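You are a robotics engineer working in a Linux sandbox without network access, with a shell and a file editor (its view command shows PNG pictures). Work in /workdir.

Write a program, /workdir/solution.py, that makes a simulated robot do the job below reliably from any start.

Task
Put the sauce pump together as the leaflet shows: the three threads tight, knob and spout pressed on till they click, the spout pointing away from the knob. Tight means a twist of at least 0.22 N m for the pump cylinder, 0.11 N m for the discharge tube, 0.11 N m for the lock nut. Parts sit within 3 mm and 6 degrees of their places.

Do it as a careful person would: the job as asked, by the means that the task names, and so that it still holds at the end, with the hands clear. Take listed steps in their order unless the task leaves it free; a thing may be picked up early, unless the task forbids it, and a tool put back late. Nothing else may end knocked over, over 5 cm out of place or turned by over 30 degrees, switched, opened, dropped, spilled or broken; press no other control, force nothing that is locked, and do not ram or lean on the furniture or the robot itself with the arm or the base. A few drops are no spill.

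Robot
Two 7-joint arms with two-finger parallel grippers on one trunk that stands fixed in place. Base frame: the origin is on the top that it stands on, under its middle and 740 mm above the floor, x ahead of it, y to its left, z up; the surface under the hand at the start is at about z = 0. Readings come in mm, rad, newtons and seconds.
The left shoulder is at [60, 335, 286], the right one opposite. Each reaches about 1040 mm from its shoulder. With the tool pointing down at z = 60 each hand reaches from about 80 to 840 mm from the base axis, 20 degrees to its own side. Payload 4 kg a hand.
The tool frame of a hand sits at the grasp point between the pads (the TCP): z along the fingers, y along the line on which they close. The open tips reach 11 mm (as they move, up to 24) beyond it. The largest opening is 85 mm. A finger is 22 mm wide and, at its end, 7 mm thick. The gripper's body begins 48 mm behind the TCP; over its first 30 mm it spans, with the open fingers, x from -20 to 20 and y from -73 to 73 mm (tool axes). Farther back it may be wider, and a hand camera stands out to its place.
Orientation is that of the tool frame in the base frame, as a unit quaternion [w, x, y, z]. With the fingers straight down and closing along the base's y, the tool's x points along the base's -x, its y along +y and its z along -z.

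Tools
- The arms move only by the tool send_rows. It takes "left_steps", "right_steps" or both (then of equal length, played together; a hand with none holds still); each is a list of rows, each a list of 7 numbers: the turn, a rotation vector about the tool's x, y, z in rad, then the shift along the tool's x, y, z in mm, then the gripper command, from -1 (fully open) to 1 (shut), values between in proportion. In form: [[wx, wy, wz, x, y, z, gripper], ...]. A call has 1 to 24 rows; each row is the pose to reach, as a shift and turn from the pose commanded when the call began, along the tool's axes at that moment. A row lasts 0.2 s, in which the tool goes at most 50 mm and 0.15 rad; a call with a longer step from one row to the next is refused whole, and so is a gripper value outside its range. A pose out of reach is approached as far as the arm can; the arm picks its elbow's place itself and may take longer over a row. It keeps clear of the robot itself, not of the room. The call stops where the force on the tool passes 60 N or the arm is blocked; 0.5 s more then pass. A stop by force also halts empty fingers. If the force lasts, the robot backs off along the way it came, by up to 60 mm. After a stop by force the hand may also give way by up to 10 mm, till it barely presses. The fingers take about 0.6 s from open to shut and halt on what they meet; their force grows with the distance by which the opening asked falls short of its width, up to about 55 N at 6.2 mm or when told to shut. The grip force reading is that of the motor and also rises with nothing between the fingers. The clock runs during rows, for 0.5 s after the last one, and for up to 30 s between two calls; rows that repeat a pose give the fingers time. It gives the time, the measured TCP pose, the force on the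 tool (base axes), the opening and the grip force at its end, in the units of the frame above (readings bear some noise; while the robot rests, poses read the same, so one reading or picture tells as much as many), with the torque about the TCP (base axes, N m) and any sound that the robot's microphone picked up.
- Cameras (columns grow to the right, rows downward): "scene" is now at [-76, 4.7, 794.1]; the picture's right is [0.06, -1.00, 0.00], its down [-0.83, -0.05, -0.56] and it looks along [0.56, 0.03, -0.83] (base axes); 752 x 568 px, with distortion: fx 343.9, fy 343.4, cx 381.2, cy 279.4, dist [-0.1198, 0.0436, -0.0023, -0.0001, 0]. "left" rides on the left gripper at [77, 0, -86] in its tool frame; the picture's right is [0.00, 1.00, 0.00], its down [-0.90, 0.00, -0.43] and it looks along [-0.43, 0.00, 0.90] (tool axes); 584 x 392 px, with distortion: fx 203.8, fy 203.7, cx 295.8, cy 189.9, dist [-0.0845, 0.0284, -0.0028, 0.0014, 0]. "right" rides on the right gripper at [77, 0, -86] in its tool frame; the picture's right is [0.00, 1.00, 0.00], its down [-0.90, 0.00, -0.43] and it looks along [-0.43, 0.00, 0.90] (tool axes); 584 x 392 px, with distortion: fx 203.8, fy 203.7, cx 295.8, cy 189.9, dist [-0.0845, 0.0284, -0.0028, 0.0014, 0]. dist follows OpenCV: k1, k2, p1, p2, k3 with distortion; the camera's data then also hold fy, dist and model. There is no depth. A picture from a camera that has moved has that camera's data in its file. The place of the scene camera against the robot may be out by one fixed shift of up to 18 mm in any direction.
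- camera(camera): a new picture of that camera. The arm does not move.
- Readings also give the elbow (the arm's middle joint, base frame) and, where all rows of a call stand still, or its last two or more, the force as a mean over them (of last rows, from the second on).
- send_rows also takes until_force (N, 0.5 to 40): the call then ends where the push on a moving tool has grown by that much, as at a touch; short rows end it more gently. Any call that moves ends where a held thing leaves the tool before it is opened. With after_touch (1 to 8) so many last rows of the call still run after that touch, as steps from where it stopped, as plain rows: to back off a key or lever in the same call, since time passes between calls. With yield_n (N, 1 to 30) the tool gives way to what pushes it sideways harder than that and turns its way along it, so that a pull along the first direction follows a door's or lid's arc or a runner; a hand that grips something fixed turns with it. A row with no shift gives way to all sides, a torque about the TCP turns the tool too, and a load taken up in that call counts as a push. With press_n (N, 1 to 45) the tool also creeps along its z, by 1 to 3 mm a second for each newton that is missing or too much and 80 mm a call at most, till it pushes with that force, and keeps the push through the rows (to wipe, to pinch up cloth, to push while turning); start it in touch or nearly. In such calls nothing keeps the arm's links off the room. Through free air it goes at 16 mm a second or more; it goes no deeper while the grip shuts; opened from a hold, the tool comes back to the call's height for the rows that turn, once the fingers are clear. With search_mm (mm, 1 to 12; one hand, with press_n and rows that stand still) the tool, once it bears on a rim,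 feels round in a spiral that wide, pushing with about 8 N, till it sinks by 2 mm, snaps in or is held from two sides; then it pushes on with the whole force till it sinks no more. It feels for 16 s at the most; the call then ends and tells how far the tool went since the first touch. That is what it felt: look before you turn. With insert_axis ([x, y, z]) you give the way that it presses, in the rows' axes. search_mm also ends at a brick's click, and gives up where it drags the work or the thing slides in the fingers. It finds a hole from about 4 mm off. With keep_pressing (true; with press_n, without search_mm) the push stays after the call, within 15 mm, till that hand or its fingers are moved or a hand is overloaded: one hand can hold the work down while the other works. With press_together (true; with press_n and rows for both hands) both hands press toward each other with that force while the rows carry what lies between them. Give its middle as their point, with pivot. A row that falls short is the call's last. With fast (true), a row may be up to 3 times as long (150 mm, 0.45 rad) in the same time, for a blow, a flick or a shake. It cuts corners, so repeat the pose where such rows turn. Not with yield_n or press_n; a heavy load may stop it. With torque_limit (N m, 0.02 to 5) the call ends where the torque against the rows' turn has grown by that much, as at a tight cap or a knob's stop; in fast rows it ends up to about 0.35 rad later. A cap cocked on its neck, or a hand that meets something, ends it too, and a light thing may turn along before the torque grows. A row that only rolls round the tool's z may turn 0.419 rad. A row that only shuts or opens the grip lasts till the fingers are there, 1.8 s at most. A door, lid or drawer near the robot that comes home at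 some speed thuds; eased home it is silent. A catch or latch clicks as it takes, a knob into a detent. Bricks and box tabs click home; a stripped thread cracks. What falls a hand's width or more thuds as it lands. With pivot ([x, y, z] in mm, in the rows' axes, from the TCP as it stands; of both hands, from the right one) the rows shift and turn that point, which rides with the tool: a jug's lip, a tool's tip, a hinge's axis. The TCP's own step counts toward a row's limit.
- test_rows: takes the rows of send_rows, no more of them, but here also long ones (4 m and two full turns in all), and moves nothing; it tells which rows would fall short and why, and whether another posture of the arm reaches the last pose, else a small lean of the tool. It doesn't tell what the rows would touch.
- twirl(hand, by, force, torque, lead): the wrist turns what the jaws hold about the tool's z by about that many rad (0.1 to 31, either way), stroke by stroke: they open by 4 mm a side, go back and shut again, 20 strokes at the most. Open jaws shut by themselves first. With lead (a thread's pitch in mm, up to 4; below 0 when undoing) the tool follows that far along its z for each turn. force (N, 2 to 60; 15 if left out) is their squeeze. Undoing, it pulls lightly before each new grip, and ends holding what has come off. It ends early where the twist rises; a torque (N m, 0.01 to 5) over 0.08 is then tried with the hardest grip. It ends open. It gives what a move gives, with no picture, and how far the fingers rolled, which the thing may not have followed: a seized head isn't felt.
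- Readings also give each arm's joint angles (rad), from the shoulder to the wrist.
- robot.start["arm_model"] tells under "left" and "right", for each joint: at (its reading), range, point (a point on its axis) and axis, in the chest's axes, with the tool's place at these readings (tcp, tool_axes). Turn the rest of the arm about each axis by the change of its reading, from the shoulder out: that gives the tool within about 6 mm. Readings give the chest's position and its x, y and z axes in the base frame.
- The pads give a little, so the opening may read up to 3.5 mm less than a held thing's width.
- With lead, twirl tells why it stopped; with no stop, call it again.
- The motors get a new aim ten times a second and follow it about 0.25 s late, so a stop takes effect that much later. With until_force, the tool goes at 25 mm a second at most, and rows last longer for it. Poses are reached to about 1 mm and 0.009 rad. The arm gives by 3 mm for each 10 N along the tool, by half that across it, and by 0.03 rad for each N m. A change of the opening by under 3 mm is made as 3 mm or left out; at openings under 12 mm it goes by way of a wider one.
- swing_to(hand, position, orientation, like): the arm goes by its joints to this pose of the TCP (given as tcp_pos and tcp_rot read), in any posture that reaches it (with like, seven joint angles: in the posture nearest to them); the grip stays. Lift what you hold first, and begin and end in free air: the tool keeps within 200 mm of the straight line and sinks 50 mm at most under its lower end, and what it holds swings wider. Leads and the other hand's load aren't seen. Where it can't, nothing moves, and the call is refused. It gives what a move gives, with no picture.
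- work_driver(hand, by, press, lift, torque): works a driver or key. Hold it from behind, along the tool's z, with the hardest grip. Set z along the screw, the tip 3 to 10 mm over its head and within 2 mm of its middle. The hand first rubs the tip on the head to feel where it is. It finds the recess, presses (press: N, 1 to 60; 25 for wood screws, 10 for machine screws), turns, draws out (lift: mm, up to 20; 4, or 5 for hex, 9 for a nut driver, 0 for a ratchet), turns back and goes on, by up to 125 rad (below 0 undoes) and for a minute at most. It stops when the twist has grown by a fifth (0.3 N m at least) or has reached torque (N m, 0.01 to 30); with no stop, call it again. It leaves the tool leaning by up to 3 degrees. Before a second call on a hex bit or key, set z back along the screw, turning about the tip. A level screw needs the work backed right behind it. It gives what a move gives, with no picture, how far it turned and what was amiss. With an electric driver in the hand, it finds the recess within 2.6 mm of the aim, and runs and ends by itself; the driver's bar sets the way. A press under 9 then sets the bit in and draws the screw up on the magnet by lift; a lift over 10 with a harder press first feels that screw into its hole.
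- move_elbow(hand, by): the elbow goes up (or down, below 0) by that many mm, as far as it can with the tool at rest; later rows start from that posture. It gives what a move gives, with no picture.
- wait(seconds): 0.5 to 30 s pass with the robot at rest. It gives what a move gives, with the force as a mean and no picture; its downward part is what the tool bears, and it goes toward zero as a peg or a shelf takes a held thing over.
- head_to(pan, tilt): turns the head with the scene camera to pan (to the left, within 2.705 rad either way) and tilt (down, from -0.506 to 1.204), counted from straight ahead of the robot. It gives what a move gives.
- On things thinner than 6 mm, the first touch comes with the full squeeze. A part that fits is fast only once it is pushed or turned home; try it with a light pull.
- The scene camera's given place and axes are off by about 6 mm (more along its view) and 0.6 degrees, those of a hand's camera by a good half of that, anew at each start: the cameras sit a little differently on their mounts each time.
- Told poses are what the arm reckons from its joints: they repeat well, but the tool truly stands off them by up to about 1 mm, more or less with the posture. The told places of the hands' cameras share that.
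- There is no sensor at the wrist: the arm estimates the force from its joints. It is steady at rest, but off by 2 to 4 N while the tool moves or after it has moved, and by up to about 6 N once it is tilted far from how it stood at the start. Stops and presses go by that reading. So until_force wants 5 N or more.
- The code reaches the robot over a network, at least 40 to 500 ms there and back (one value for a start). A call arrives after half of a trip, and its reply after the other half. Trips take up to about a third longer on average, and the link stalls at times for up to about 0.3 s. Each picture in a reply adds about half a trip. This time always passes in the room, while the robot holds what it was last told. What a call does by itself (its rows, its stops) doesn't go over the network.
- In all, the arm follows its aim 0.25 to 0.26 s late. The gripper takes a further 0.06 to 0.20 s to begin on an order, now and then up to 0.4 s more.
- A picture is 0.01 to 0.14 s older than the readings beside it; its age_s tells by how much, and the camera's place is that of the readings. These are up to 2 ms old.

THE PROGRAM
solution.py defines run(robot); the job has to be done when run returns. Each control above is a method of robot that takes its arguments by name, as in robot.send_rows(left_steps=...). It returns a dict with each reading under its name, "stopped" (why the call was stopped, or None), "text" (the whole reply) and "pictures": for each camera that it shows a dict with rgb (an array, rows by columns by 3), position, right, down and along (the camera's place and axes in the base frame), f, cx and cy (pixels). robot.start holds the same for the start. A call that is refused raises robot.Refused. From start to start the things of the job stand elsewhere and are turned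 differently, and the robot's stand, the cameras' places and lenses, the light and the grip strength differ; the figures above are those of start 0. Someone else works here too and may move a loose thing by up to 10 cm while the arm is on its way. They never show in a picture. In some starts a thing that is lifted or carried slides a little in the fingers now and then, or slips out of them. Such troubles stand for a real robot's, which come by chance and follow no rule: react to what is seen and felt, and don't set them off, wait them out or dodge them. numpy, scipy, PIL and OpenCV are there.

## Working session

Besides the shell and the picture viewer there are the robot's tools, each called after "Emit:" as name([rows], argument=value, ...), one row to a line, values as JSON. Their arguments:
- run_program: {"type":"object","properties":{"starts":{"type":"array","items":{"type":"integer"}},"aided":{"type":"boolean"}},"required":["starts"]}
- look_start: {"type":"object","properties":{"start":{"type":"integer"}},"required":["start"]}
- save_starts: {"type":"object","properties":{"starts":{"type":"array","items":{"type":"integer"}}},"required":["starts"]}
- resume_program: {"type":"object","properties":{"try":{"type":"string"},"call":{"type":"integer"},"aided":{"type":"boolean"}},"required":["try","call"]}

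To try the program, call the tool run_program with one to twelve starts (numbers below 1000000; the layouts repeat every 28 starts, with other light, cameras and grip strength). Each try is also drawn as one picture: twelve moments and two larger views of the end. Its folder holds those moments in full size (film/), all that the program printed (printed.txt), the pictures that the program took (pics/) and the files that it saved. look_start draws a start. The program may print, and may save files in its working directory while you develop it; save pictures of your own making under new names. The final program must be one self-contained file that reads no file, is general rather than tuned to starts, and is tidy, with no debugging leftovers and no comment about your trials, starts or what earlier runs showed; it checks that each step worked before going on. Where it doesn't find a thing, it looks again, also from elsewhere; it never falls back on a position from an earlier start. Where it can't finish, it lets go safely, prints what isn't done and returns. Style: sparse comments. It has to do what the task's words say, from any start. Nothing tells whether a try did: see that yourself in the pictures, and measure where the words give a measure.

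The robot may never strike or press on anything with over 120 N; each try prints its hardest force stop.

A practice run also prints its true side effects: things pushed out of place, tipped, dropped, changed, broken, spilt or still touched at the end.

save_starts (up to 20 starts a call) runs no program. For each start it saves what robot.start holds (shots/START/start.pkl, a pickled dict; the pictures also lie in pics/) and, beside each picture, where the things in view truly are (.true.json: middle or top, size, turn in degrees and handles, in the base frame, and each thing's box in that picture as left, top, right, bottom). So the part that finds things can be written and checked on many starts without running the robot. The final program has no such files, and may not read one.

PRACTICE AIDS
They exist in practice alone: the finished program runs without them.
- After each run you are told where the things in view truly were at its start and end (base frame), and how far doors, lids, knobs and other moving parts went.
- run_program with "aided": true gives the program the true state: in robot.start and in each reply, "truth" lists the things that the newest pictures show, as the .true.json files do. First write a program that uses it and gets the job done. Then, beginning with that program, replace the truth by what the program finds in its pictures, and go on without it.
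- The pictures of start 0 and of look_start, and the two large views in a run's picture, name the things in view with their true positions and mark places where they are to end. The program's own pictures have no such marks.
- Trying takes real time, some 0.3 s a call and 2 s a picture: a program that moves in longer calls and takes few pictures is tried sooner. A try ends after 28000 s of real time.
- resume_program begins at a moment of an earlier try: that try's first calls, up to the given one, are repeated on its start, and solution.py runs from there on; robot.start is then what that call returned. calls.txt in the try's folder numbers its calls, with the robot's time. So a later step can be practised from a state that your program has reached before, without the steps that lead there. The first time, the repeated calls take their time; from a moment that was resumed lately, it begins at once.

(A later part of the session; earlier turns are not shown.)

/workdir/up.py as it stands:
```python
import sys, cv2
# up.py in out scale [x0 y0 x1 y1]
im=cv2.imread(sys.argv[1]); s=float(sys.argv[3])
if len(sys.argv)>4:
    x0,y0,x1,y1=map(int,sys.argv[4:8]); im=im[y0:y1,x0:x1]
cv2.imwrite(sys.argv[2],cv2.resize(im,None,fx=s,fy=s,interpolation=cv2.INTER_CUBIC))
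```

View /workdir/v/a.png

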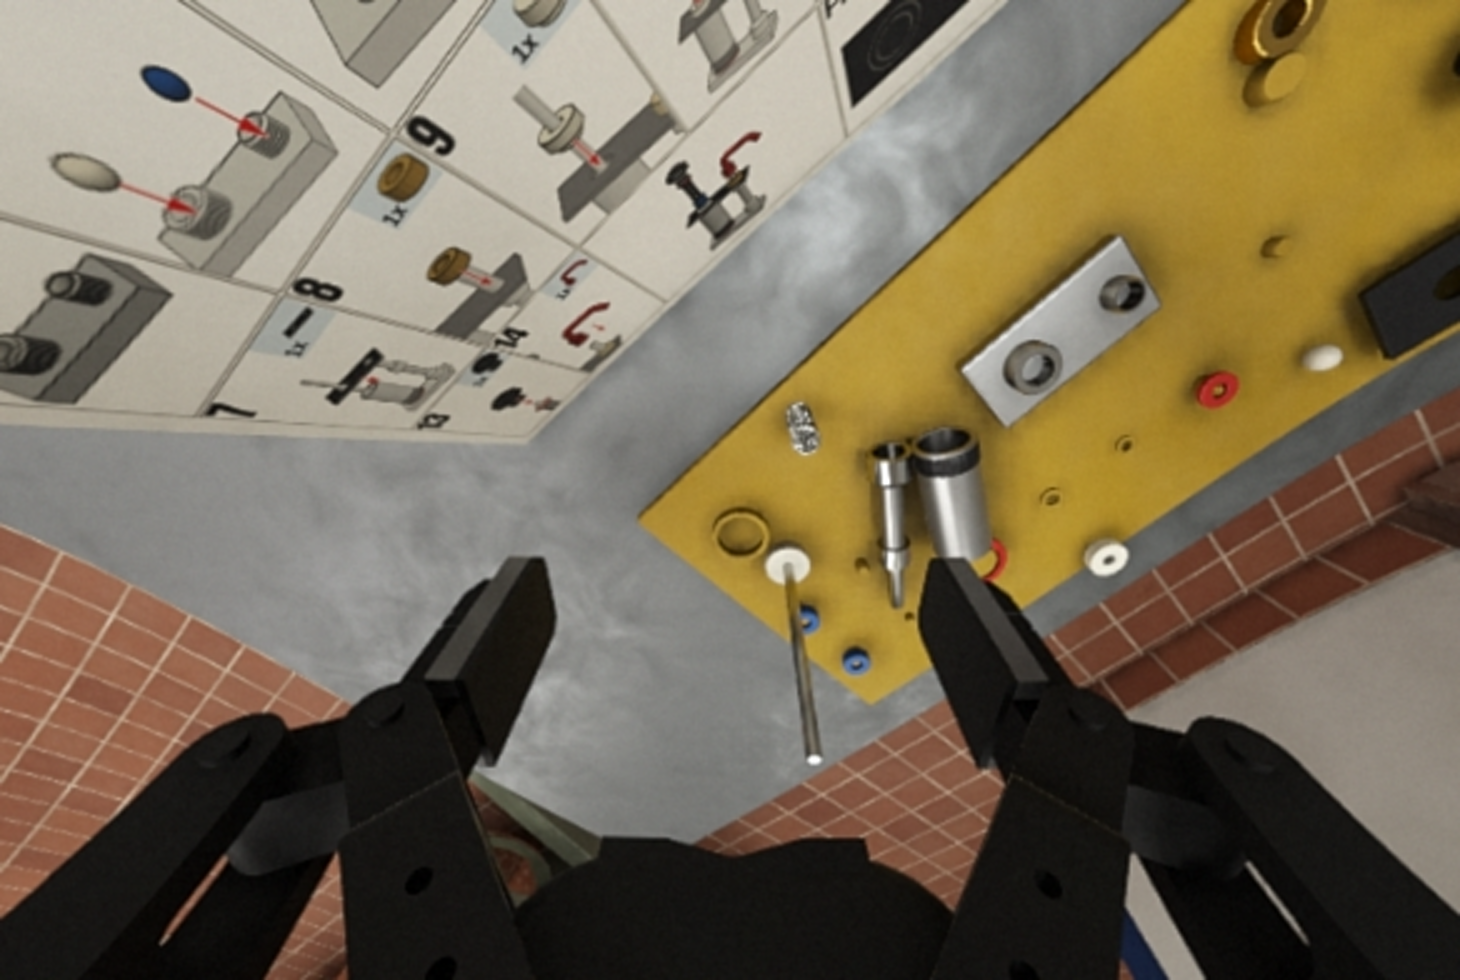

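View /workdir/v/m0.png

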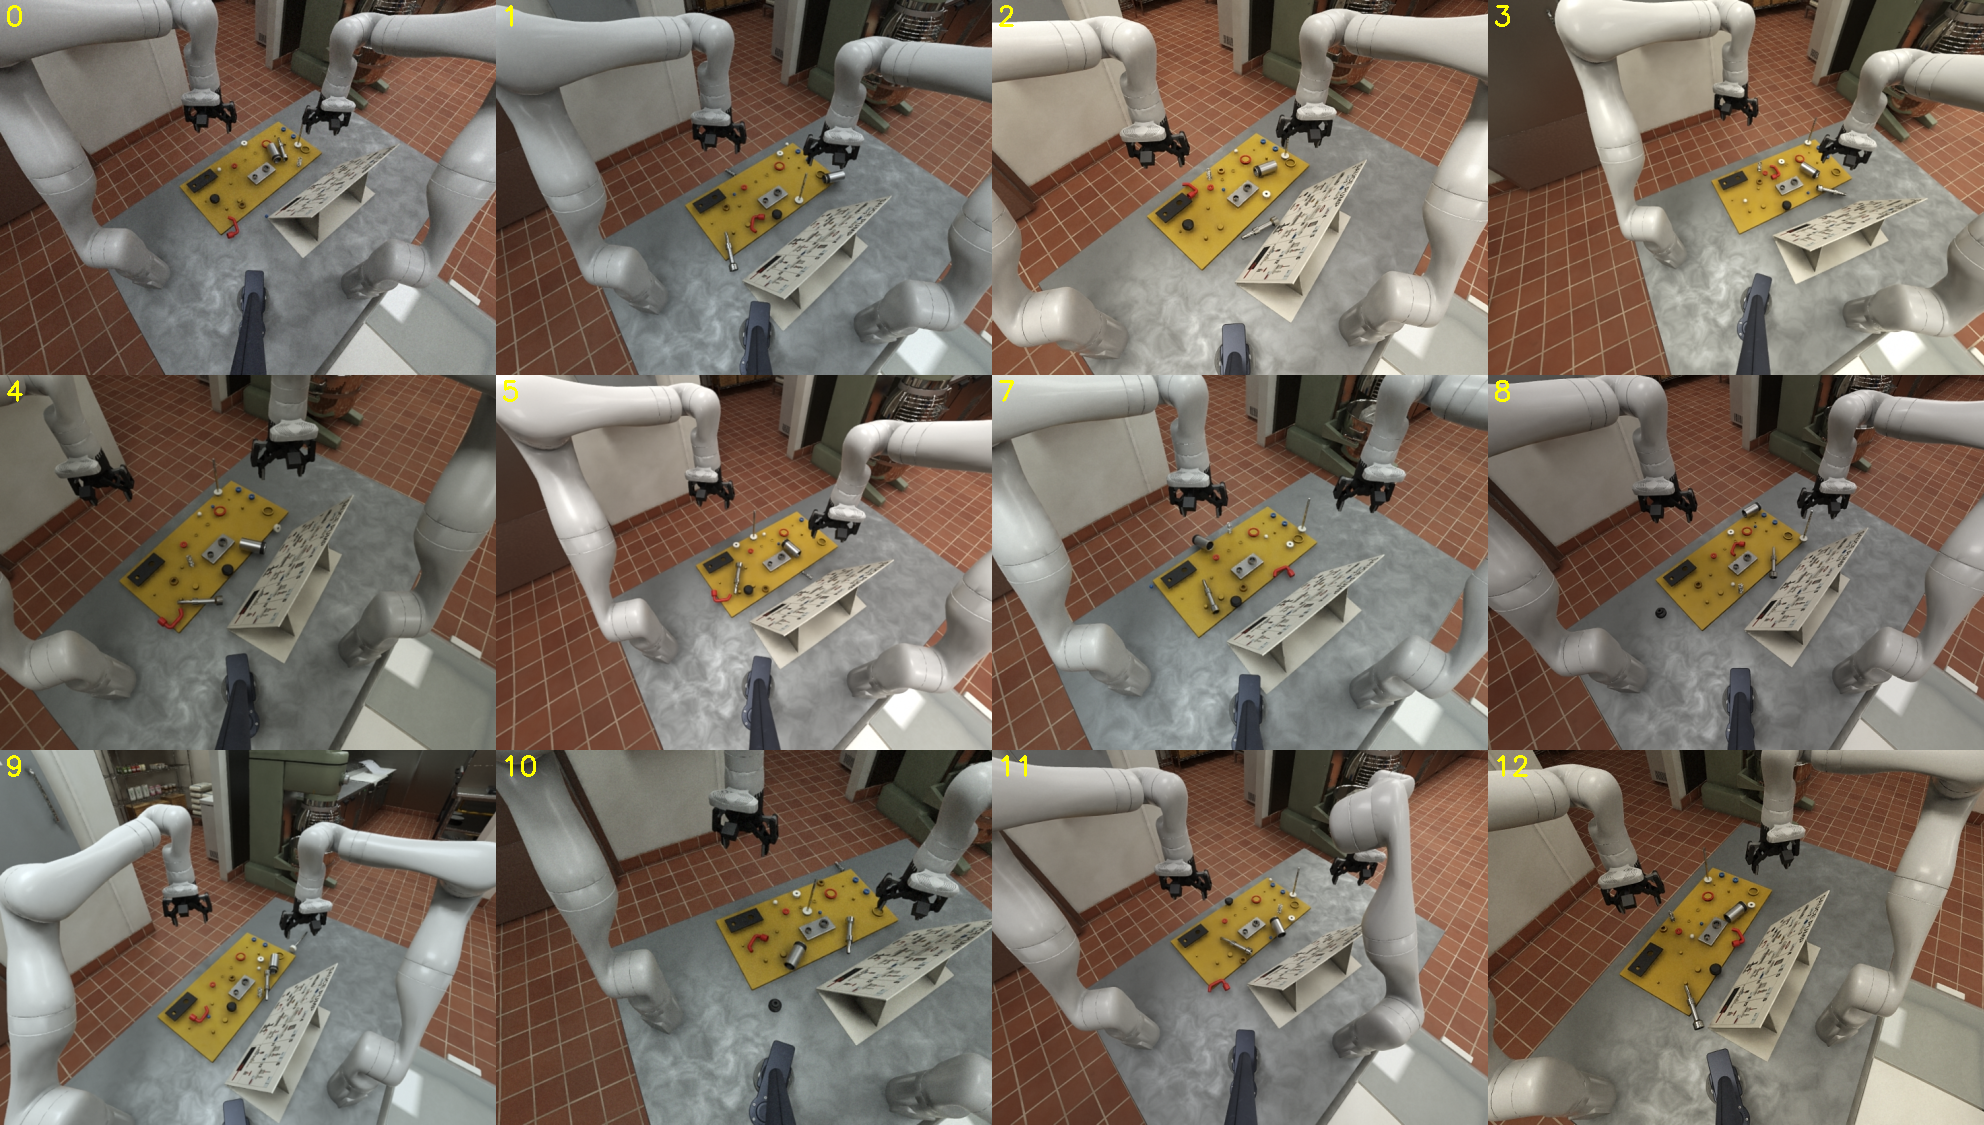

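View /workdir/v/m1.png

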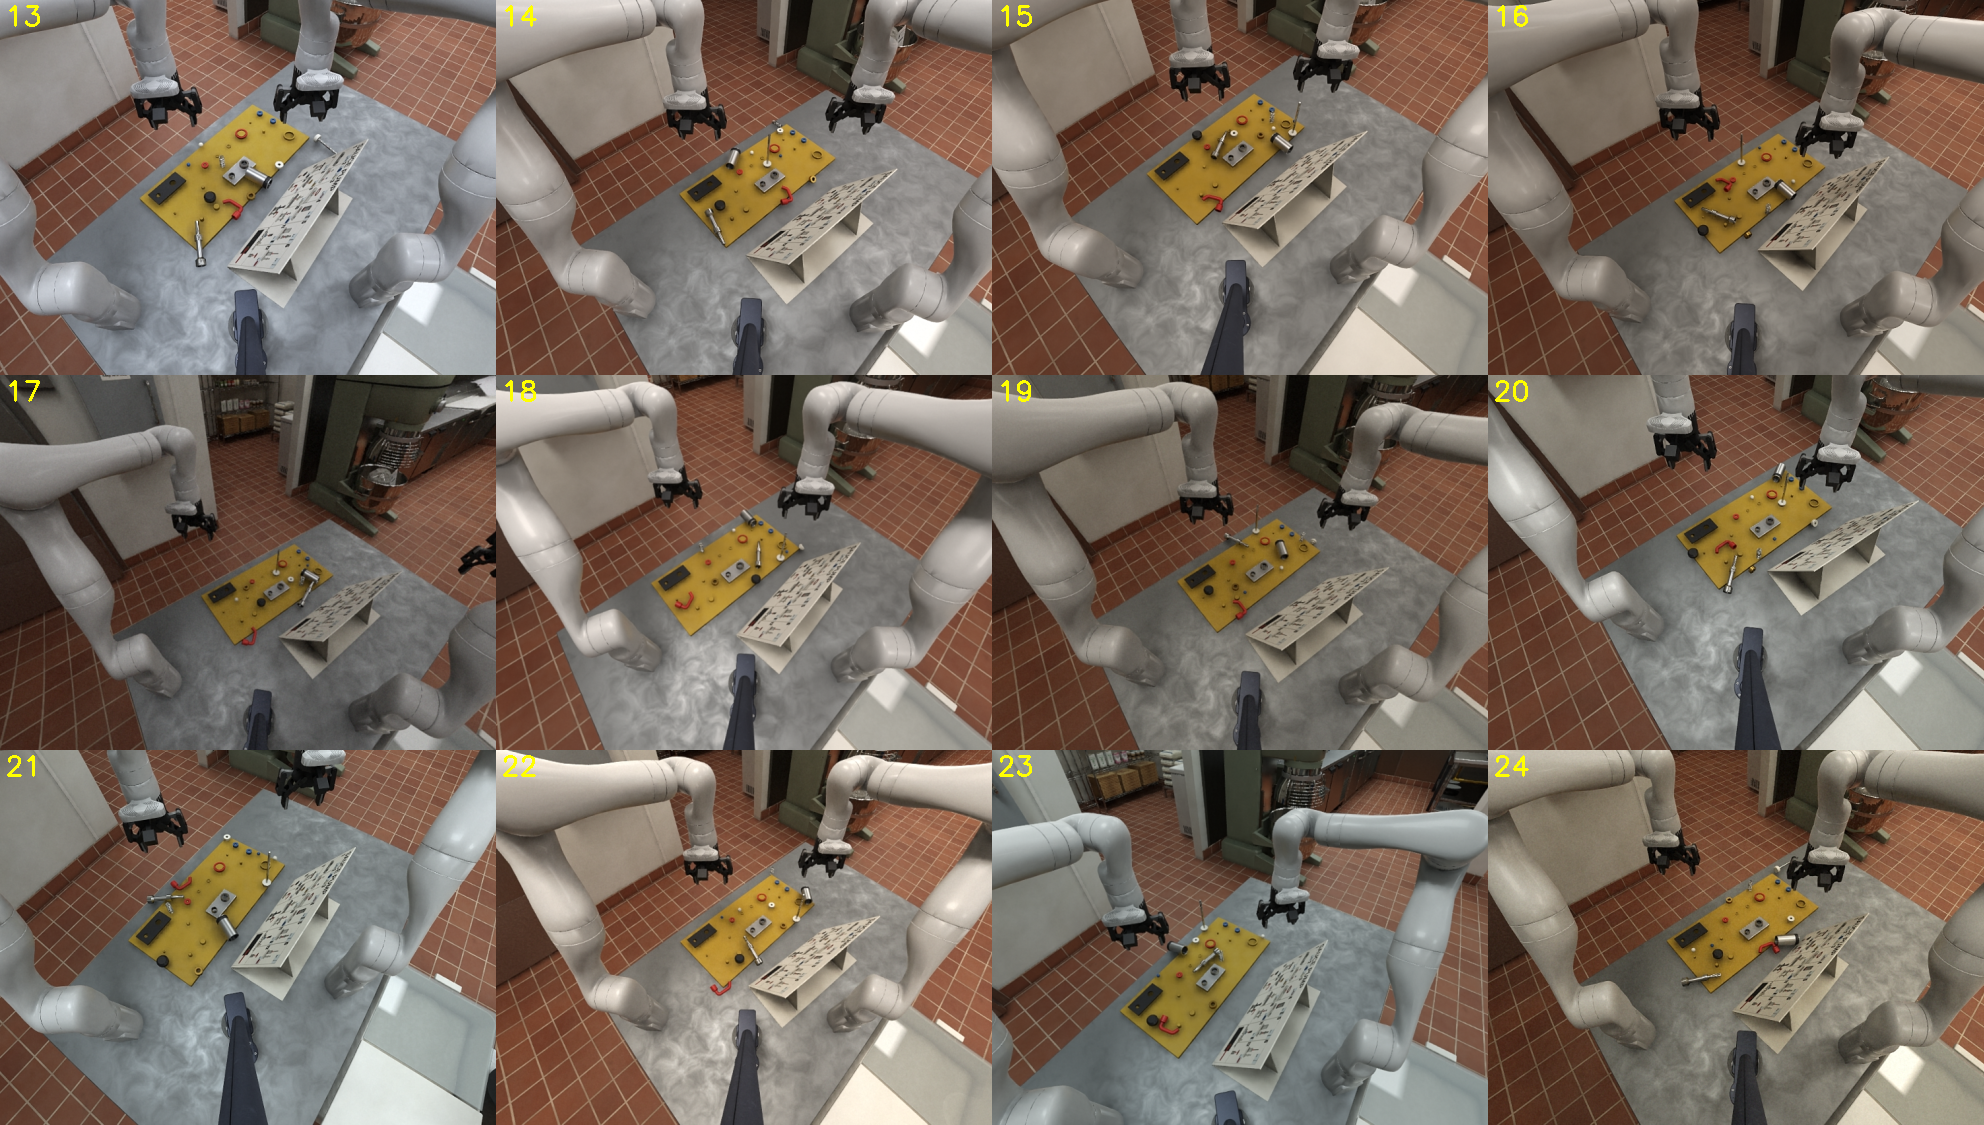

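```bash
cd /workdir; cat > tr.py <<'E'
import json,glob,numpy as np
IDS=[i for i in range(28) if i!=6]+[34]
def truth(i):
    out={}
    for c in ('scene','left','right'):
        for t in json.load(open(f'shots/{i}/pics/000_{c}.true.json'))['things']:
            out[(t['name'],tuple(t['centre']))]=t
    return list(out.values())
if __name__=='__main__':
    names={}
    for i in IDS:
        T=truth(i)
        bp=[t for t in T if t['name']=='bridge plate'][0]
        a=np.radians(bp['yaw']); R=np.array([[np.cos(a),np.sin(a)],[-np.sin(a),np.cos(a)]])
        for t in T:
            p=R@(np.array(t['centre'][:2])-bp['centre'][:2])
            names.setdefault(t['name'],[]).append((i,t['centre'],p.round(),t['yaw'],(t['yaw']-bp['yaw']+180)%360-180,t['tilt'],t['size']))
    for n,l in names.items():
        print(n,len(l),set(tuple(x[-1]) for x in l))
        print('   ',' | '.join(f"{x[0]}:{int(x[2][0])},{int(x[2][1])},{int(x[1][2])} y{int(x[4])} t{x[5]}" for x in l))
    print([(x[0],x[1],x[3]) for x in names['bridge plate']])
E
python3 tr.py
```

```text
large valve ball 27 {(16.0, 16.0, 16.0)}
    0:-86,0,20 y-19 t0 | 1:-466,-60,8 y-135 t0 | 2:-345,-31,20 y8 t0 | 3:-1,115,20 y68 t0 | 4:-279,-23,20 y-32 t0 | 5:-252,-15,20 y119 t0 | 7:-356,78,20 y101 t0 | 8:-109,178,20 y-63 t0 | 9:-325,136,20 y12 t0 | 10:-133,-23,20 y22 t0 | 12:-151,81,20 y74 t0 | 13:-202,-49,20 y-163 t0 | 14:-250,-16,20 y-120 t0 | 15:-390,150,20 y165 t0 | 16:-321,194,20 y48 t0 | 17:-32,69,20 y96 t0 | 18:-339,-36,20 y-19 t0 | 19:-285,183,20 y74 t0 | 20:-260,-11,20 y-147 t0 | 21:-493,183,20 y57 t0 | 22:-209,10,20 y-22 t0 | 23:-494,191,20 y44 t0 | 24:33,59,20 y67 t0 | 25:-279,67,20 y12 t0 | 26:-402,226,20 y-124 t0 | 27:29,60,20 y139 t0 | 34:-197,84,20 y117 t132
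small valve ball 26 {(13.0, 13.0, 13.0)}
    0:-89,286,7 y-145 t115 | 1:-95,31,19 y-52 t0 | 2:-173,69,19 y-170 t0 | 3:-257,202,19 y78 t0 | 4:-337,-9,19 y-32 t68 | 5:-273,66,19 y123 t0 | 7:100,-33,7 y66 t0 | 9:-30,113,19 y-93 t0 | 10:-252,83,19 y-1 t0 | 11:-229,222,19 y16 t0 | 12:-214,80,19 y128 t0 | 13:-112,-19,19 y-120 t0 | 14:-326,74,19 y-171 t0 | 15:-481,185,19 y50 t0 | 17:-431,112,19 y46 t0 | 18:-433,208,19 y-171 t0 | 19:-93,173,19 y-156 t0 | 20:-194,200,19 y93 t0 | 21:-478,116,19 y-77 t0 | 22:-124,-16,19 y67 t0 | 23:-98,-38,19 y-164 t0 | 24:-33,88,19 y-132 t0 | 25:-157,219,19 y-85 t0 | 26:-201,-44,19 y88 t0 | 27:-215,198,19 y-122 t0 | 34:-14,218,19 y-31 t0
cylinder seal 28 {(45.0, 45.0, 5.0)}
    0:-335,30,23 y0 t0 | 1:-335,30,23 y0 t0 | 2:-335,30,23 y0 t0 | 3:-335,30,23 y0 t0 | 4:-335,30,23 y0 t0 | 5:-335,30,23 y0 t0 | 7:-335,30,23 y0 t0 | 8:-335,30,23 y0 t0 | 9:-335,30,23 y0 t0 | 10:-335,30,23 y0 t0 | 11:-335,30,23 y0 t0 | 12:-335,30,23 y0 t0 | 13:-335,30,23 y0 t0 | 14:-335,30,23 y0 t0 | 15:-335,30,23 y0 t0 | 16:-335,30,23 y0 t0 | 17:-335,30,23 y0 t0 | 18:-335,30,23 y0 t0 | 19:-335,30,23 y0 t0 | 20:-335,30,23 y0 t0 | 21:-335,30,23 y0 t0 | 22:-335,30,23 y0 t0 | 23:-335,30,23 y0 t0 | 24:-335,30,23 y0 t0 | 25:-335,30,23 y0 t0 | 26:-335,30,23 y0 t0 | 27:-335,30,23 y0 t0 | 34:-335,30,23 y0 t0
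plunger 28 {(32.0, 32.0, 169.0)}
    0:-436,130,96 y73 t0 | 1:-274,209,96 y-95 t0 | 2:-456,134,96 y-159 t0 | 3:-434,-37,96 y55 t0 | 4:-404,-40,96 y150 t0 | 5:-203,-28,96 y142 t0 | 7:-492,147,96 y125 t0 | 8:-475,228,96 y-68 t0 | 9:-598,199,10 y-91 t94 | 10:-212,61,96 y-173 t0 | 11:-482,126,96 y-158 t0 | 12:-410,-18,96 y36 t0 | 13:-493,333,11 y177 t94 | 14:-253,71,96 y88 t0 | 15:-422,220,96 y-77 t0 | 16:-232,-17,96 y-124 t0 | 17:-269,56,96 y142 t0 | 18:-385,214,96 y119 t0 | 19:-344,-43,96 y155 t0 | 20:-336,90,96 y71 t0 | 21:-371,220,96 y-74 t0 | 22:-351,226,96 y-37 t0 | 23:-392,-49,96 y141 t0 | 24:-602,-51,10 y90 t94 | 25:-293,-46,96 y150 t0 | 26:-252,-9,96 y-15 t0 | 27:-491,219,96 y131 t0 | 34:-402,109,96 y-55 t0
bridge plate 28 {(120.0, 56.0, 5.0)}
    0:0,0,24 y0 t0 | 1:0,0,24 y0 t0 | 2:0,0,24 y0 t0 | 3:0,0,24 y0 t0 | 4:0,0,24 y0 t0 | 5:0,0,24 y0 t0 | 7:0,0,24 y0 t0 | 8:0,0,24 y0 t0 | 9:0,0,24 y0 t0 | 10:0,0,24 y0 t0 | 11:0,0,24 y0 t0 | 12:0,0,24 y0 t0 | 13:0,0,24 y0 t0 | 14:0,0,24 y0 t0 | 15:0,0,24 y0 t0 | 16:0,0,24 y0 t0 | 17:0,0,24 y0 t0 | 18:0,0,24 y0 t0 | 19:0,0,24 y0 t0 | 20:0,0,24 y0 t0 | 21:0,0,24 y0 t0 | 22:0,0,24 y0 t0 | 23:0,0,24 y0 t0 | 24:0,0,24 y0 t0 | 25:0,0,24 y0 t0 | 26:0,0,24 y0 t0 | 27:0,0,24 y0 t0 | 34:0,0,24 y0 t0
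guide bush 28 {(28.0, 27.0, 15.0)}
    0:-261,-40,20 y0 t0 | 1:-387,-24,20 y47 t0 | 2:-257,199,20 y-75 t0 | 3:-246,8,20 y-57 t0 | 4:-401,238,13 y155 t62 | 5:-112,-33,20 y64 t0 | 7:-394,170,20 y15 t0 | 8:-280,-13,20 y84 t0 | 9:-373,114,20 y147 t0 | 10:-220,-22,20 y118 t0 | 11:-367,216,20 y-40 t0 | 12:-373,197,20 y-169 t0 | 13:-308,225,20 y-43 t0 | 14:-429,-29,20 y144 t0 | 15:-261,59,20 y-23 t0 | 16:-518,49,13 y87 t90 | 17:-298,129,20 y-77 t0 | 18:-503,231,13 y-91 t56 | 19:-510,173,13 y-72 t90 | 20:-372,239,13 y-73 t55 | 21:-478,-40,20 y57 t0 | 22:-332,95,20 y91 t0 | 23:-315,-32,20 y99 t0 | 24:-346,199,20 y67 t0 | 25:-483,125,20 y166 t0 | 26:-387,-47,20 y-141 t0 | 27:-432,-107,8 y-83 t180 | 34:-363,220,20 y-3 t0
gauging collar 56 {(23.0, 22.0, 10.0)}
    0:-463,15,22 y0 t0 | 0:-463,80,22 y0 t0 | 1:-463,15,22 y0 t0 | 1:-463,80,22 y0 t0 | 2:-463,15,22 y0 t0 | 2:-463,80,22 y0 t0 | 3:-463,15,22 y0 t0 | 3:-463,80,22 y0 t0 | 4:-463,15,22 y0 t0 | 4:-463,80,22 y0 t0 | 5:-463,15,22 y0 t0 | 5:-463,80,22 y0 t0 | 7:-463,15,22 y0 t0 | 7:-463,80,22 y0 t0 | 8:-463,15,22 y0 t0 | 8:-463,80,22 y0 t0 | 9:-463,15,22 y0 t0 | 9:-463,80,22 y0 t0 | 10:-463,15,22 y0 t0 | 10:-463,80,22 y0 t0 | 11:-463,15,22 y0 t0 | 11:-463,80,22 y0 t0 | 12:-463,15,22 y0 t0 | 12:-463,80,22 y0 t0 | 13:-463,15,22 y0 t0 | 13:-463,80,22 y0 t0 | 14:-463,15,22 y0 t0 | 14:-463,80,22 y0 t0 | 15:-463,15,22 y0 t0 | 15:-463,80,22 y0 t0 | 16:-463,15,22 y0 t0 | 16:-463,80,22 y0 t0 | 17:-463,15,22 y0 t0 | 17:-463,80,22 y0 t0 | 18:-463,15,22 y0 t0 | 18:-463,80,22 y0 t0 | 19:-463,15,22 y0 t0 | 19:-463,80,22 y0 t0 | 20:-463,15,22 y0 t0 | 20:-463,80,22 y0 t0 | 21:-463,15,22 y0 t0 | 21:-463,80,22 y0 t0 | 22:-463,15,22 y0 t0 | 22:-463,80,22 y0 t0 | 23:-463,15,22 y0 t0 | 23:-463,80,22 y0 t0 | 24:-463,15,22 y0 t0 | 24:-463,80,22 y0 t0 |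 25:-463,15,22 y0 t0 | 25:-463,80,22 y0 t0 | 26:-463,15,22 y0 t0 | 26:-463,80,22 y0 t0 | 27:-463,15,22 y0 t0 | 27:-463,80,22 y0 t0 | 34:-463,15,22 y0 t0 | 34:-463,80,22 y0 t0
return spring 28 {(18.0, 18.0, 50.0)}
    0:-354,208,37 y-25 t0 | 1:-153,-78,8 y-167 t90 | 2:-177,-10,37 y2 t0 | 3:-135,-5,37 y-86 t0 | 4:-106,102,37 y-63 t0 | 5:-269,257,8 y14 t90 | 7:-270,-41,37 y55 t0 | 8:-109,218,37 y-98 t0 | 9:-217,213,37 y-88 t0 | 10:-462,-81,8 y179 t90 | 11:-360,151,37 y-164 t0 | 12:-181,-25,37 y97 t0 | 13:-187,74,37 y-90 t0 | 14:-464,-81,8 y4 t90 | 15:-419,116,37 y-112 t0 | 16:-144,223,37 y-87 t0 | 17:-324,173,37 y-27 t0 | 18:-164,-40,37 y116 t0 | 19:-473,132,37 y-143 t0 | 20:-100,219,37 y-119 t0 | 21:-85,3,37 y-117 t0 | 22:-504,-57,25 y-72 t0 | 23:-297,115,37 y-132 t0 | 24:-339,-36,37 y-139 t0 | 25:-171,-48,37 y-108 t0 | 26:-350,107,37 y-36 t0 | 27:-302,90,37 y25 t0 | 34:-435,254,20 y162 t64
spring washer 28 {(24.0, 23.0, 5.0)}
    0:-145,30,24 y0 t0 | 1:-145,30,24 y0 t0 | 2:-146,30,24 y0 t0 | 3:-145,30,24 y0 t0 | 4:-145,29,24 y0 t0 | 5:-145,30,24 y0 t0 | 7:-145,29,24 y0 t0 | 8:-145,30,24 y0 t0 | 9:-144,30,24 y0 t0 | 10:-145,30,24 y0 t0 | 11:-145,30,24 y0 t0 | 12:-144,30,24 y0 t0 | 13:-145,30,24 y0 t0 | 14:-146,30,24 y0 t0 | 15:-145,30,24 y0 t0 | 16:-145,29,24 y0 t0 | 17:-145,30,24 y0 t0 | 18:-145,30,24 y0 t0 | 19:-145,30,24 y0 t0 | 20:-145,30,24 y0 t0 | 21:-145,30,24 y0 t0 | 22:-146,30,24 y0 t0 | 23:-145,30,24 y0 t0 | 24:-145,30,24 y0 t0 | 25:-146,30,24 y0 t0 | 26:-144,30,24 y0 t0 | 27:-145,29,24 y0 t0 | 34:-145,30,24 y0 t0
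pump cylinder 28 {(41.0, 41.0, 85.0)}
    0:-315,98,33 y154 t90 | 1:-464,219,33 y-123 t90 | 2:-344,123,33 y68 t90 | 3:-327,115,33 y22 t90 | 4:-278,226,32 y-161 t89 | 5:-293,125,33 y4 t90 | 7:-148,-56,31 y-130 t74 | 8:-437,-40,33 y85 t90 | 9:-378,180,33 y-64 t90 | 10:-80,196,33 y-7 t90 | 11:-281,211,32 y-23 t91 | 12:-309,166,33 y76 t90 | 13:-218,208,32 y9 t89 | 14:-166,-35,32 y126 t90 | 15:-346,226,32 y1 t91 | 16:-257,206,33 y-90 t90 | 17:-379,174,33 y13 t90 | 18:-434,-40,32 y-12 t91 | 19:-350,120,33 y-31 t90 | 20:-438,-40,33 y121 t90 | 21:-135,213,33 y-118 t90 | 22:-491,175,32 y-54 t88 | 23:-236,-65,29 y-138 t77 | 24:-258,258,26 y58 t83 | 25:-226,217,32 y-15 t89 | 26:-129,-35,33 y64 t90 | 27:-334,177,33 y113 t90 | 34:-471,-57,31 y-89 t74
discharge tube 28 {(30.0, 30.0, 135.0)}
    0:-364,97,25 y150 t92 | 1:57,215,23 y66 t83 | 2:-139,268,13 y-111 t92 | 3:-355,243,18 y60 t100 | 4:-25,217,23 y132 t83 | 5:-20,112,25 y-17 t92 | 7:-28,141,25 y-28 t92 | 8:-291,218,23 y141 t83 | 9:-269,214,25 y-53 t92 | 10:-282,209,25 y51 t92 | 11:-99,157,25 y-149 t92 | 12:59,226,23 y48 t83 | 13:66,215,23 y48 t83 | 14:67,158,25 y-3 t92 | 15:-187,59,25 y-79 t92 | 16:1,117,25 y-64 t92 | 17:-302,231,23 y110 t83 | 18:-330,137,25 y-55 t92 | 19:-235,-53,23 y-23 t82 | 20:19,217,23 y121 t83 | 21:-113,-45,23 y-60 t83 | 22:-101,197,23 y9 t85 | 23:-252,74,25 y79 t92 | 24:78,173,23 y-32 t83 | 25:-76,141,25 y64 t92 | 26:-7,253,13 y46 t92 | 27:1,203,25 y-170 t92 | 34:-218,14,25 y3 t92
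lock nut 28 {(28.0, 27.0, 12.0)}
    0:-47,193,18 y91 t0 | 1:-35,62,18 y82 t0 | 2:-231,-1,18 y6 t0 | 3:-101,57,18 y-89 t0 | 4:-26,101,18 y122 t0 | 5:-85,211,18 y-161 t0 | 7:-135,192,18 y-170 t0 | 8:-17,88,18 y-165 t0 | 9:-218,71,18 y144 t0 | 10:-334,-32,18 y-125 t0 | 11:-74,223,18 y145 t0 | 12:-130,-28,18 y151 t0 | 13:-154,228,18 y-156 t0 | 14:-334,237,14 y-167 t41 | 15:-329,136,18 y56 t0 | 16:-29,244,13 y-7 t90 | 17:-104,39,18 y72 t0 | 18:-112,120,18 y-42 t0 | 19:-80,131,18 y-140 t0 | 20:-49,245,13 y-177 t90 | 21:33,222,18 y-175 t0 | 22:-284,208,18 y-111 t0 | 23:-120,210,18 y-139 t0 | 24:-226,-44,18 y84 t0 | 25:-91,-57,14 y66 t45 | 26:49,126,18 y-81 t0 | 27:-21,115,18 y-56 t0 | 34:-296,200,18 y-160 t0
pump knob 28 {(38.0, 38.0, 31.0)}
    0:16,108,28 y168 t0 | 1:-160,208,28 y-179 t0 | 2:14,93,28 y-19 t0 | 3:-136,215,28 y172 t0 | 4:-156,217,28 y-70 t0 | 5:-24,182,28 y171 t0 | 7:-77,220,28 y170 t0 | 8:147,81,16 y-151 t180 | 9:-106,161,28 y173 t0 | 10:47,302,16 y-63 t180 | 11:-229,-40,28 y-71 t0 | 12:-76,225,28 y42 t0 | 13:-62,137,28 y-47 t0 | 14:7,103,28 y95 t0 | 15:-153,-35,28 y22 t0 | 16:81,136,28 y-24 t0 | 17:-105,149,28 y-84 t0 | 18:-234,223,28 y-52 t0 | 19:13,81,28 y9 t0 | 20:80,70,28 y66 t0 | 21:74,112,28 y-46 t0 | 22:-35,194,28 y-158 t0 | 23:45,85,28 y0 t0 | 24:-22,138,28 y-169 t0 | 25:-215,3,28 y139 t0 | 26:40,215,28 y-160 t0 | 27:-117,202,28 y70 t0 | 34:-110,144,28 y-64 t0
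pump spout 28 {(78.0, 22.0, 50.0)}
    0:37,234,20 y-111 t107 | 1:-82,188,21 y44 t102 | 2:-87,-23,21 y-89 t102 | 3:-183,39,23 y-92 t93 | 4:63,186,20 y-179 t98 | 5:71,140,20 y153 t98 | 7:-280,239,16 y-14 t80 | 8:-236,69,21 y29 t102 | 9:-20,81,21 y-172 t102 | 10:3,99,21 y36 t102 | 11:66,241,15 y-12 t79 | 12:-224,216,21 y-126 t100 | 13:-83,209,19 y-85 t95 | 14:-202,218,20 y-116 t97 | 15:-4,211,18 y-62 t89 | 16:-105,18,21 y-73 t102 | 17:16,238,16 y-139 t106 | 18:20,110,21 y-153 t102 | 19:-30,209,20 y-95 t96 | 20:-25,115,21 y0 t102 | 21:-202,-43,18 y165 t90 | 22:86,227,13 y170 t105 | 23:25,139,21 y103 t102 | 24:-180,236,17 y-16 t79 | 25:45,135,21 y166 t102 | 26:-245,233,16 y-40 t81 | 27:98,194,15 y-77 t76 | 34:-46,134,21 y47 t102
sauce pump leaflet 24 {(420.0, 193.0, 265.0)}
    0:-289,404,133 y-4 t0 | 1:-130,407,133 y1 t0 | 2:-174,400,133 y6 t0 | 3:-226,409,133 y-6 t0 | 4:-231,404,133 y6 t0 | 5:-161,387,133 y-4 t0 | 8:-235,401,133 y5 t0 | 9:-102,389,133 y3 t0 | 10:-303,393,133 y3 t0 | 11:-214,428,133 y-9 t0 | 12:-122,392,133 y0 t0 | 13:-153,403,133 y4 t0 | 14:-151,399,133 y-3 t0 | 15:-178,395,133 y-5 t0 | 16:-233,387,133 y3 t0 | 18:-257,405,133 y6 t0 | 19:-183,416,133 y-7 t0 | 20:-290,395,133 y-5 t0 | 22:-185,411,133 y-7 t0 | 23:-173,416,133 y2 t0 | 24:-148,401,133 y5 t0 | 25:-320,390,133 y5 t0 | 27:-262,404,133 y15 t0 | 34:-236,380,133 y4 t0
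pump body 4 {(114.0, 56.0, 26.0)}
    7:-205,134,25 y0 t0 | 8:-204,135,25 y0 t0 | 11:-204,135,25 y0 t0 | 16:-205,134,25 y0 t0
pump drying board 3 {(580.0, 280.0, 26.0)}
    17:-205,91,13 y0 t0 | 21:-205,91,13 y0 t0 | 26:-204,90,13 y0 t0
[(0, [435.0, 230.0, 24.0], 135.0), (1, [435.0, 230.0, 24.0], 135.0), (2, [470.0, 195.0, 24.0], 135.0), (3, [435.0, 230.0, 24.0], 135.0), (4, [399.0, 265.0, 24.0], 135.0), (5, [435.0, 230.0, 24.0], 135.0), (7, [419.0, 265.0, 24.0], 135.0), (8, [435.0, 230.0, 24.0], 135.0), (9, [435.0, 159.0, 24.0], 135.0), (10, [435.0, 230.0, 24.0], 135.0), (11, [455.0, 230.0, 24.0], 135.0), (12, [435.0, 159.0, 24.0], 135.0), (13, [435.0, 230.0, 24.0], 135.0), (14, [470.0, 195.0, 24.0], 135.0), (15, [435.0, 230.0, 24.0], 135.0), (16, [470.0, 194.0, 24.0], 135.0), (17, [455.0, 230.0, 24.0], 135.0), (18, [364.0, 301.0, 24.0], 135.0), (19, [435.0, 230.0, 24.0], 135.0), (20, [435.0, 230.0, 24.0], 135.0), (21, [364.0, 230.0, 24.0], 135.0), (22, [399.0, 195.0, 24.0], 135.0), (23, [435.0, 230.0, 24.0], 135.0), (24, [435.0, 230.0, 24.0], 135.0), (25, [470.0, 195.0, 24.0], 135.0), (26, [455.0, 159.0, 24.0], 135.0), (27, [399.0, 265.0, 24.0], 135.0), (34, [364.0, 159.0, 24.0], 135.0)]
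```

```bash
cd /workdir; cat > solution.py <<'E'
import numpy as np, cv2, pickle, os, sys
from scipy.spatial.transform import Rotation as Ro
def qR(q): return Ro.from_quat([q[1],q[2],q[3],q[0]]).as_matrix()
def Rq(R):
    q=Ro.from_matrix(R).as_quat(); return [float(q[3]),float(q[0]),float(q[1]),float(q[2])]
CAM=np.array([77,0,-86.]); 
CA=np.array([[0,1,0],[-.9022,0,-.4314],[-.4314,0,.9022]]).T
class B:
    def __init__(s,r): s.r=r; s.last=r.start; s.g={'left':-1,'right':-1}
    def pose(s,h): return np.array(s.last[h+'_tcp_pos']),qR(s.last[h+'_tcp_rot'])
    def go(s,h,p,R):
        for it in range(3):
            p0,R0=s.pose(h)
            d=R0.T@(p-p0); w=Ro.from_matrix(R0.T@R).as_rotvec()
            if np.linalg.norm(d)<1 and np.linalg.norm(w)<.01: break
            n=int(max(1,np.ceil(np.linalg.norm(d)/40),np.ceil(np.linalg.norm(w)/.14)))
            rows=[[*map(float,w*k/n),*map(float,d*k/n),s.g[h]] for k in range(1,min(n,24)+1)]
            s.last=s.r.send_rows(**{h+'_steps':rows})
            print(h,n,s.last['stopped'],np.round(s.pose(h)[0]-p,1),list(s.last.get('pictures',{})))
    def look(s,h,c,al,down):
        al=np.array(al,float); al/=np.linalg.norm(al); dn=np.array(down,float); dn-=al*(dn@al); dn/=np.linalg.norm(dn)
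        Rc=np.array([np.cross(dn,al),dn,al]).T
        R=Rc@CA.T; U,_,V=np.linalg.svd(R); R=U@V
        s.go(h,np.array(c)-R@CAM,R)
        return s.r.camera(camera=h)
def run(robot):
    print(os.getcwd(),os.listdir('.'),sys.path, os.path.exists('/workdir/tr.py'))
    b=B(robot)
    p,R=b.pose('right'); b.go('right',np.array([600,-450,400.]),R)
    print(b.last['text'])
    a=np.radians(131); u=np.array([np.cos(a),np.sin(a),0]); n=np.array([np.sin(a),-np.cos(a),0])
    C=np.array([354,-260,133.])
    N=n*np.cos(.5)+np.array([0,0,1])*np.sin(.5)
    up=np.cross(N,u)
    r=b.look('left',C+N*300+[0,0,30],-N,-np.array([0,0,1]))
    print(r['text'], r.keys())
    for du,dv in ((0,50),(120,50),(-120,50)):
        b.look('left',C+N*190+u*du+[0,0,dv],-N,-np.array([0,0,1]))
E
```

```text
(no output)
```

Emit:
run_program(starts=[0])

```text
start 0: the program ran to its end; ended at 15 s after 12 calls; force stops 0; side effects: none; picture: runs/003_start0/film.png
truly, at the start (base frame, mm): large valve ball middle [496.0, 169.0, 20.0], turned 116.0 degrees; small valve ball middle [296.0, -35.0, 7.0], turned -10.0 degrees; cylinder seal middle [651.0, -28.0, 23.0], turned 135.0 degrees; plunger middle [651.0, -170.0, 96.0], turned -152.0 degrees; bridge plate middle [435.0, 230.0, 24.0], turned 135.0 degrees; guide bush middle [648.0, 74.0, 20.0], turned 135.0 degrees; gauging collar middle [752.0, -108.0, 22.0], turned 135.0 degrees; gauging collar middle [706.0, -154.0, 22.0], turned 135.0 degrees; return spring middle [538.0, -167.0, 37.0], turned 110.0 degrees; spring washer middle [516.0, 106.0, 24.0], turned 135.0 degrees; pump cylinder middle [588.0, -62.0, 33.0], turned -71.0 degrees; discharge tube middle [624.0, -96.0, 25.0], turned -75.0 degrees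; lock nut middle [332.0, 60.0, 18.0], turned -134.0 degrees; pump knob middle [347.0, 165.0, 28.0], turned -57.0 degrees; pump spout middle [243.0, 91.0, 20.0], turned 24.0 degrees; sauce pump leaflet middle [354.0, -260.0, 133.0], turned 131.0 degrees
truly, at the end (base frame, mm): large valve ball middle [496.0, 169.0, 20.0], turned 116.0 degrees; cylinder seal middle [651.0, -28.0, 23.0], turned 135.0 degrees; plunger middle [651.0, -170.0, 96.0], turned -152.0 degrees; bridge plate middle [435.0, 230.0, 24.0], turned 135.0 degrees; guide bush middle [648.0, 74.0, 20.0], turned 135.0 degrees; gauging collar middle [752.0, -108.0, 22.0], turned 135.0 degrees; gauging collar middle [706.0, -154.0, 22.0], turned 135.0 degrees; return spring middle [538.0, -167.0, 37.0], turned 110.0 degrees; spring washer middle [516.0, 106.0, 24.0], turned 135.0 degrees; pump cylinder middle [588.0, -62.0, 33.0], turned -71.0 degrees; discharge tube middle [624.0, -96.0, 25.0], turned -75.0 degrees; lock nut middle [332.0, 60.0, 18.0], turned -134.0 degrees; pump knob middle [347.0, 165.0, 28.0], turned -57.0 degrees; pump spout middle [243.0, 91.0, 20.0], turned 24.0 degrees; sauce pump leaflet middle [354.0, -260.0, 133.0], turned 131.0 degrees; pump body middle [484.0, -10.0, 25.0], turned 135.0 degrees
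right 8 None [-0.8 -0.7 -0.1] []
right 1 None [ 0.1 -0.1  0.1] []
clock: 3.4
left_tcp_pos: [436.2, 144.1, 305.3]
left_tcp_rot: [0.0, 0.0, 1.0, 0.0]
left_wrist_force: [0.1, 0.2, -0.1]
left_torque: [-0.05, 0.0, 0.0]
left_grip_width: 85.2
left_gripper_force: 0.1
left_joint angles: [-0.068, 0.365, -0.747, 1.52, 0.251, 1.356, 2.442]
left_elbow: [206.0, 347.0, 680.0]
right_tcp_pos: [600.1, -450.1, 400.1]
right_tcp_rot: [0.0, 0.003, 1.0, 0.0]
right_wrist_force: [-1.0, 0.3, -0.9]
right_torque: [-0.07, -0.26, 0.06]
right_grip_width: 85.2
right_gripper_force: 0.0
right_joint angles: [-0.501, 0.773, -1.03, 0.632, 0.698, 1.944, 3.061]
right_elbow: [310.2, -477.0, 591.0]
right joints allow a turn about the tool's z of: [6.283, 0.0]
chest position: [-0.1, 0.0, 285.8]
chest axes: [[1.0, 0.0, 0.0], [0.0, 1.0, 0.0], [0.0, 0.0, 1.0]]
head pan, tilt: [0.056, 0.981]
left 12 None [0.6 0.5 0.3] []
taken dict_keys(['stopped', 'text', 'taken', 'pictures'])
left 3 None [-0.5 -0.7  0.4] []
left 4 None [-0.3  0.2  0.7] []
left 7 None [-42.5  47.1  -1. ] []
left 2 None [-41.5  45.8   0.1] []
left 2 None [-41.3  44.5  -0.4] []
```

```bash
cd /workdir; ls -R runs/003_start0 | head -50; cat runs/003_start0/calls.txt | cut -c1-200
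```

```text
runs/003_start0:
calls.txt
film
film.png
pics
printed.txt
solution.py

runs/003_start0/film:
00_0s.png
01_0s.png
02_7s.png
03_7s.png
04_7s.png
05_7s.png
06_13s.png
07_13s.png
08_13s.png
09_13s.png
10_15s.png
11_15s.png

runs/003_start0/pics:
000_left.json
000_left.png
000_right.json
000_right.png
000_scene.json
000_scene.png
005_left.json
005_left.png
007_left.json
007_left.png
009_left.json
009_left.png
014_left.json
014_left.png
1 2.5 s send_rows
2 3.4 s send_rows
3 6.7 s send_rows
4 6.8 s camera
5 8.3 s send_rows
6 8.5 s camera
7 10.2 s send_rows
8 10.3 s camera
9 12.8 s send_rows
10 13.7 s send_rows
11 14.5 s send_rows
12 14.7 s camera
```

View /workdir/runs/003_start0/film.png

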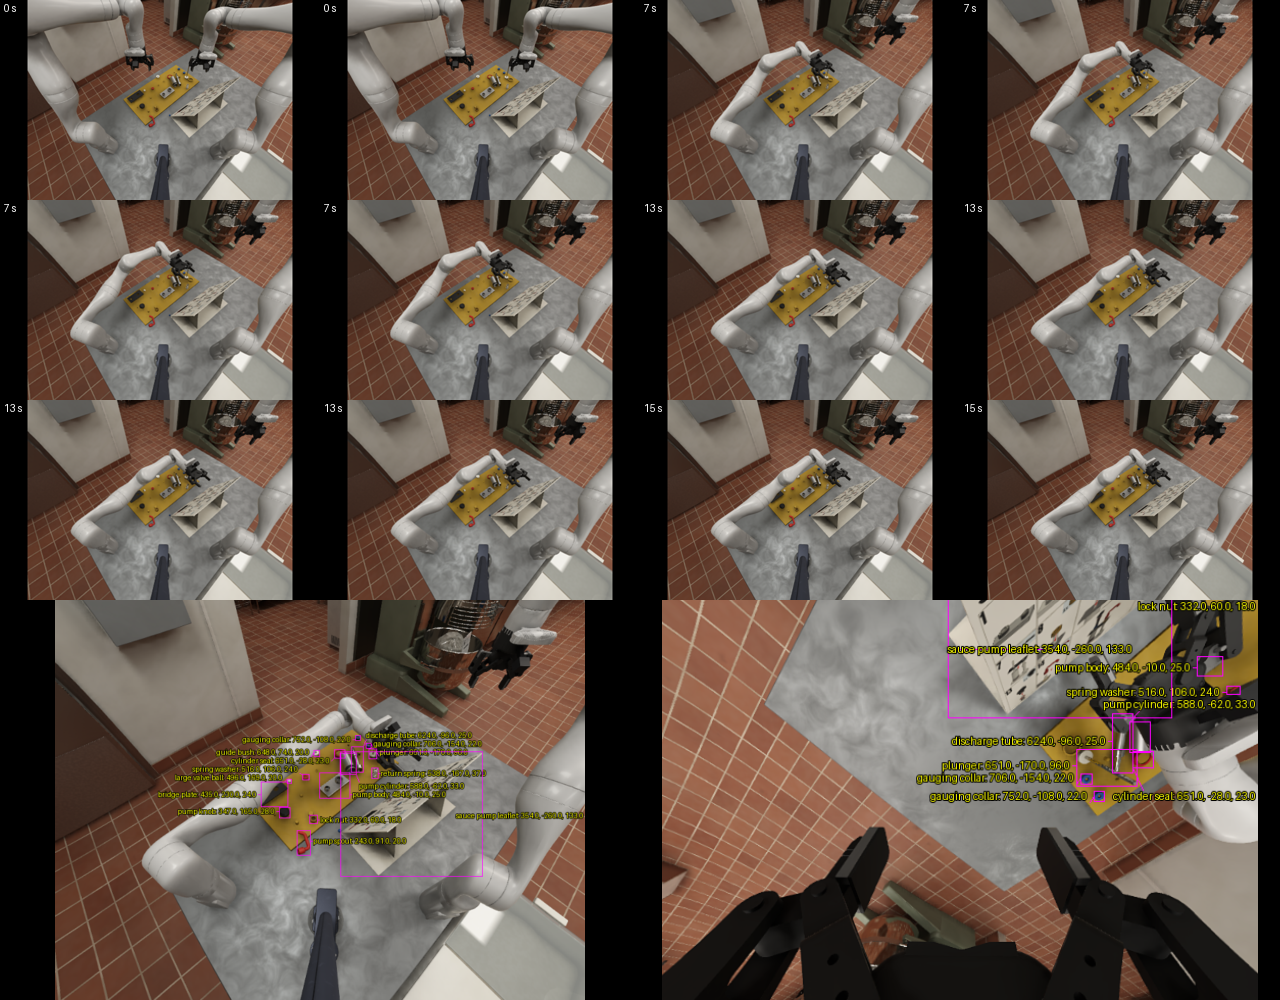

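```bash
cd /workdir; for k in 005 007 009 014; do python3 up.py runs/003_start0/pics/${k}_left.png v/l$k.png 3; done
```

```text
(no output)
```

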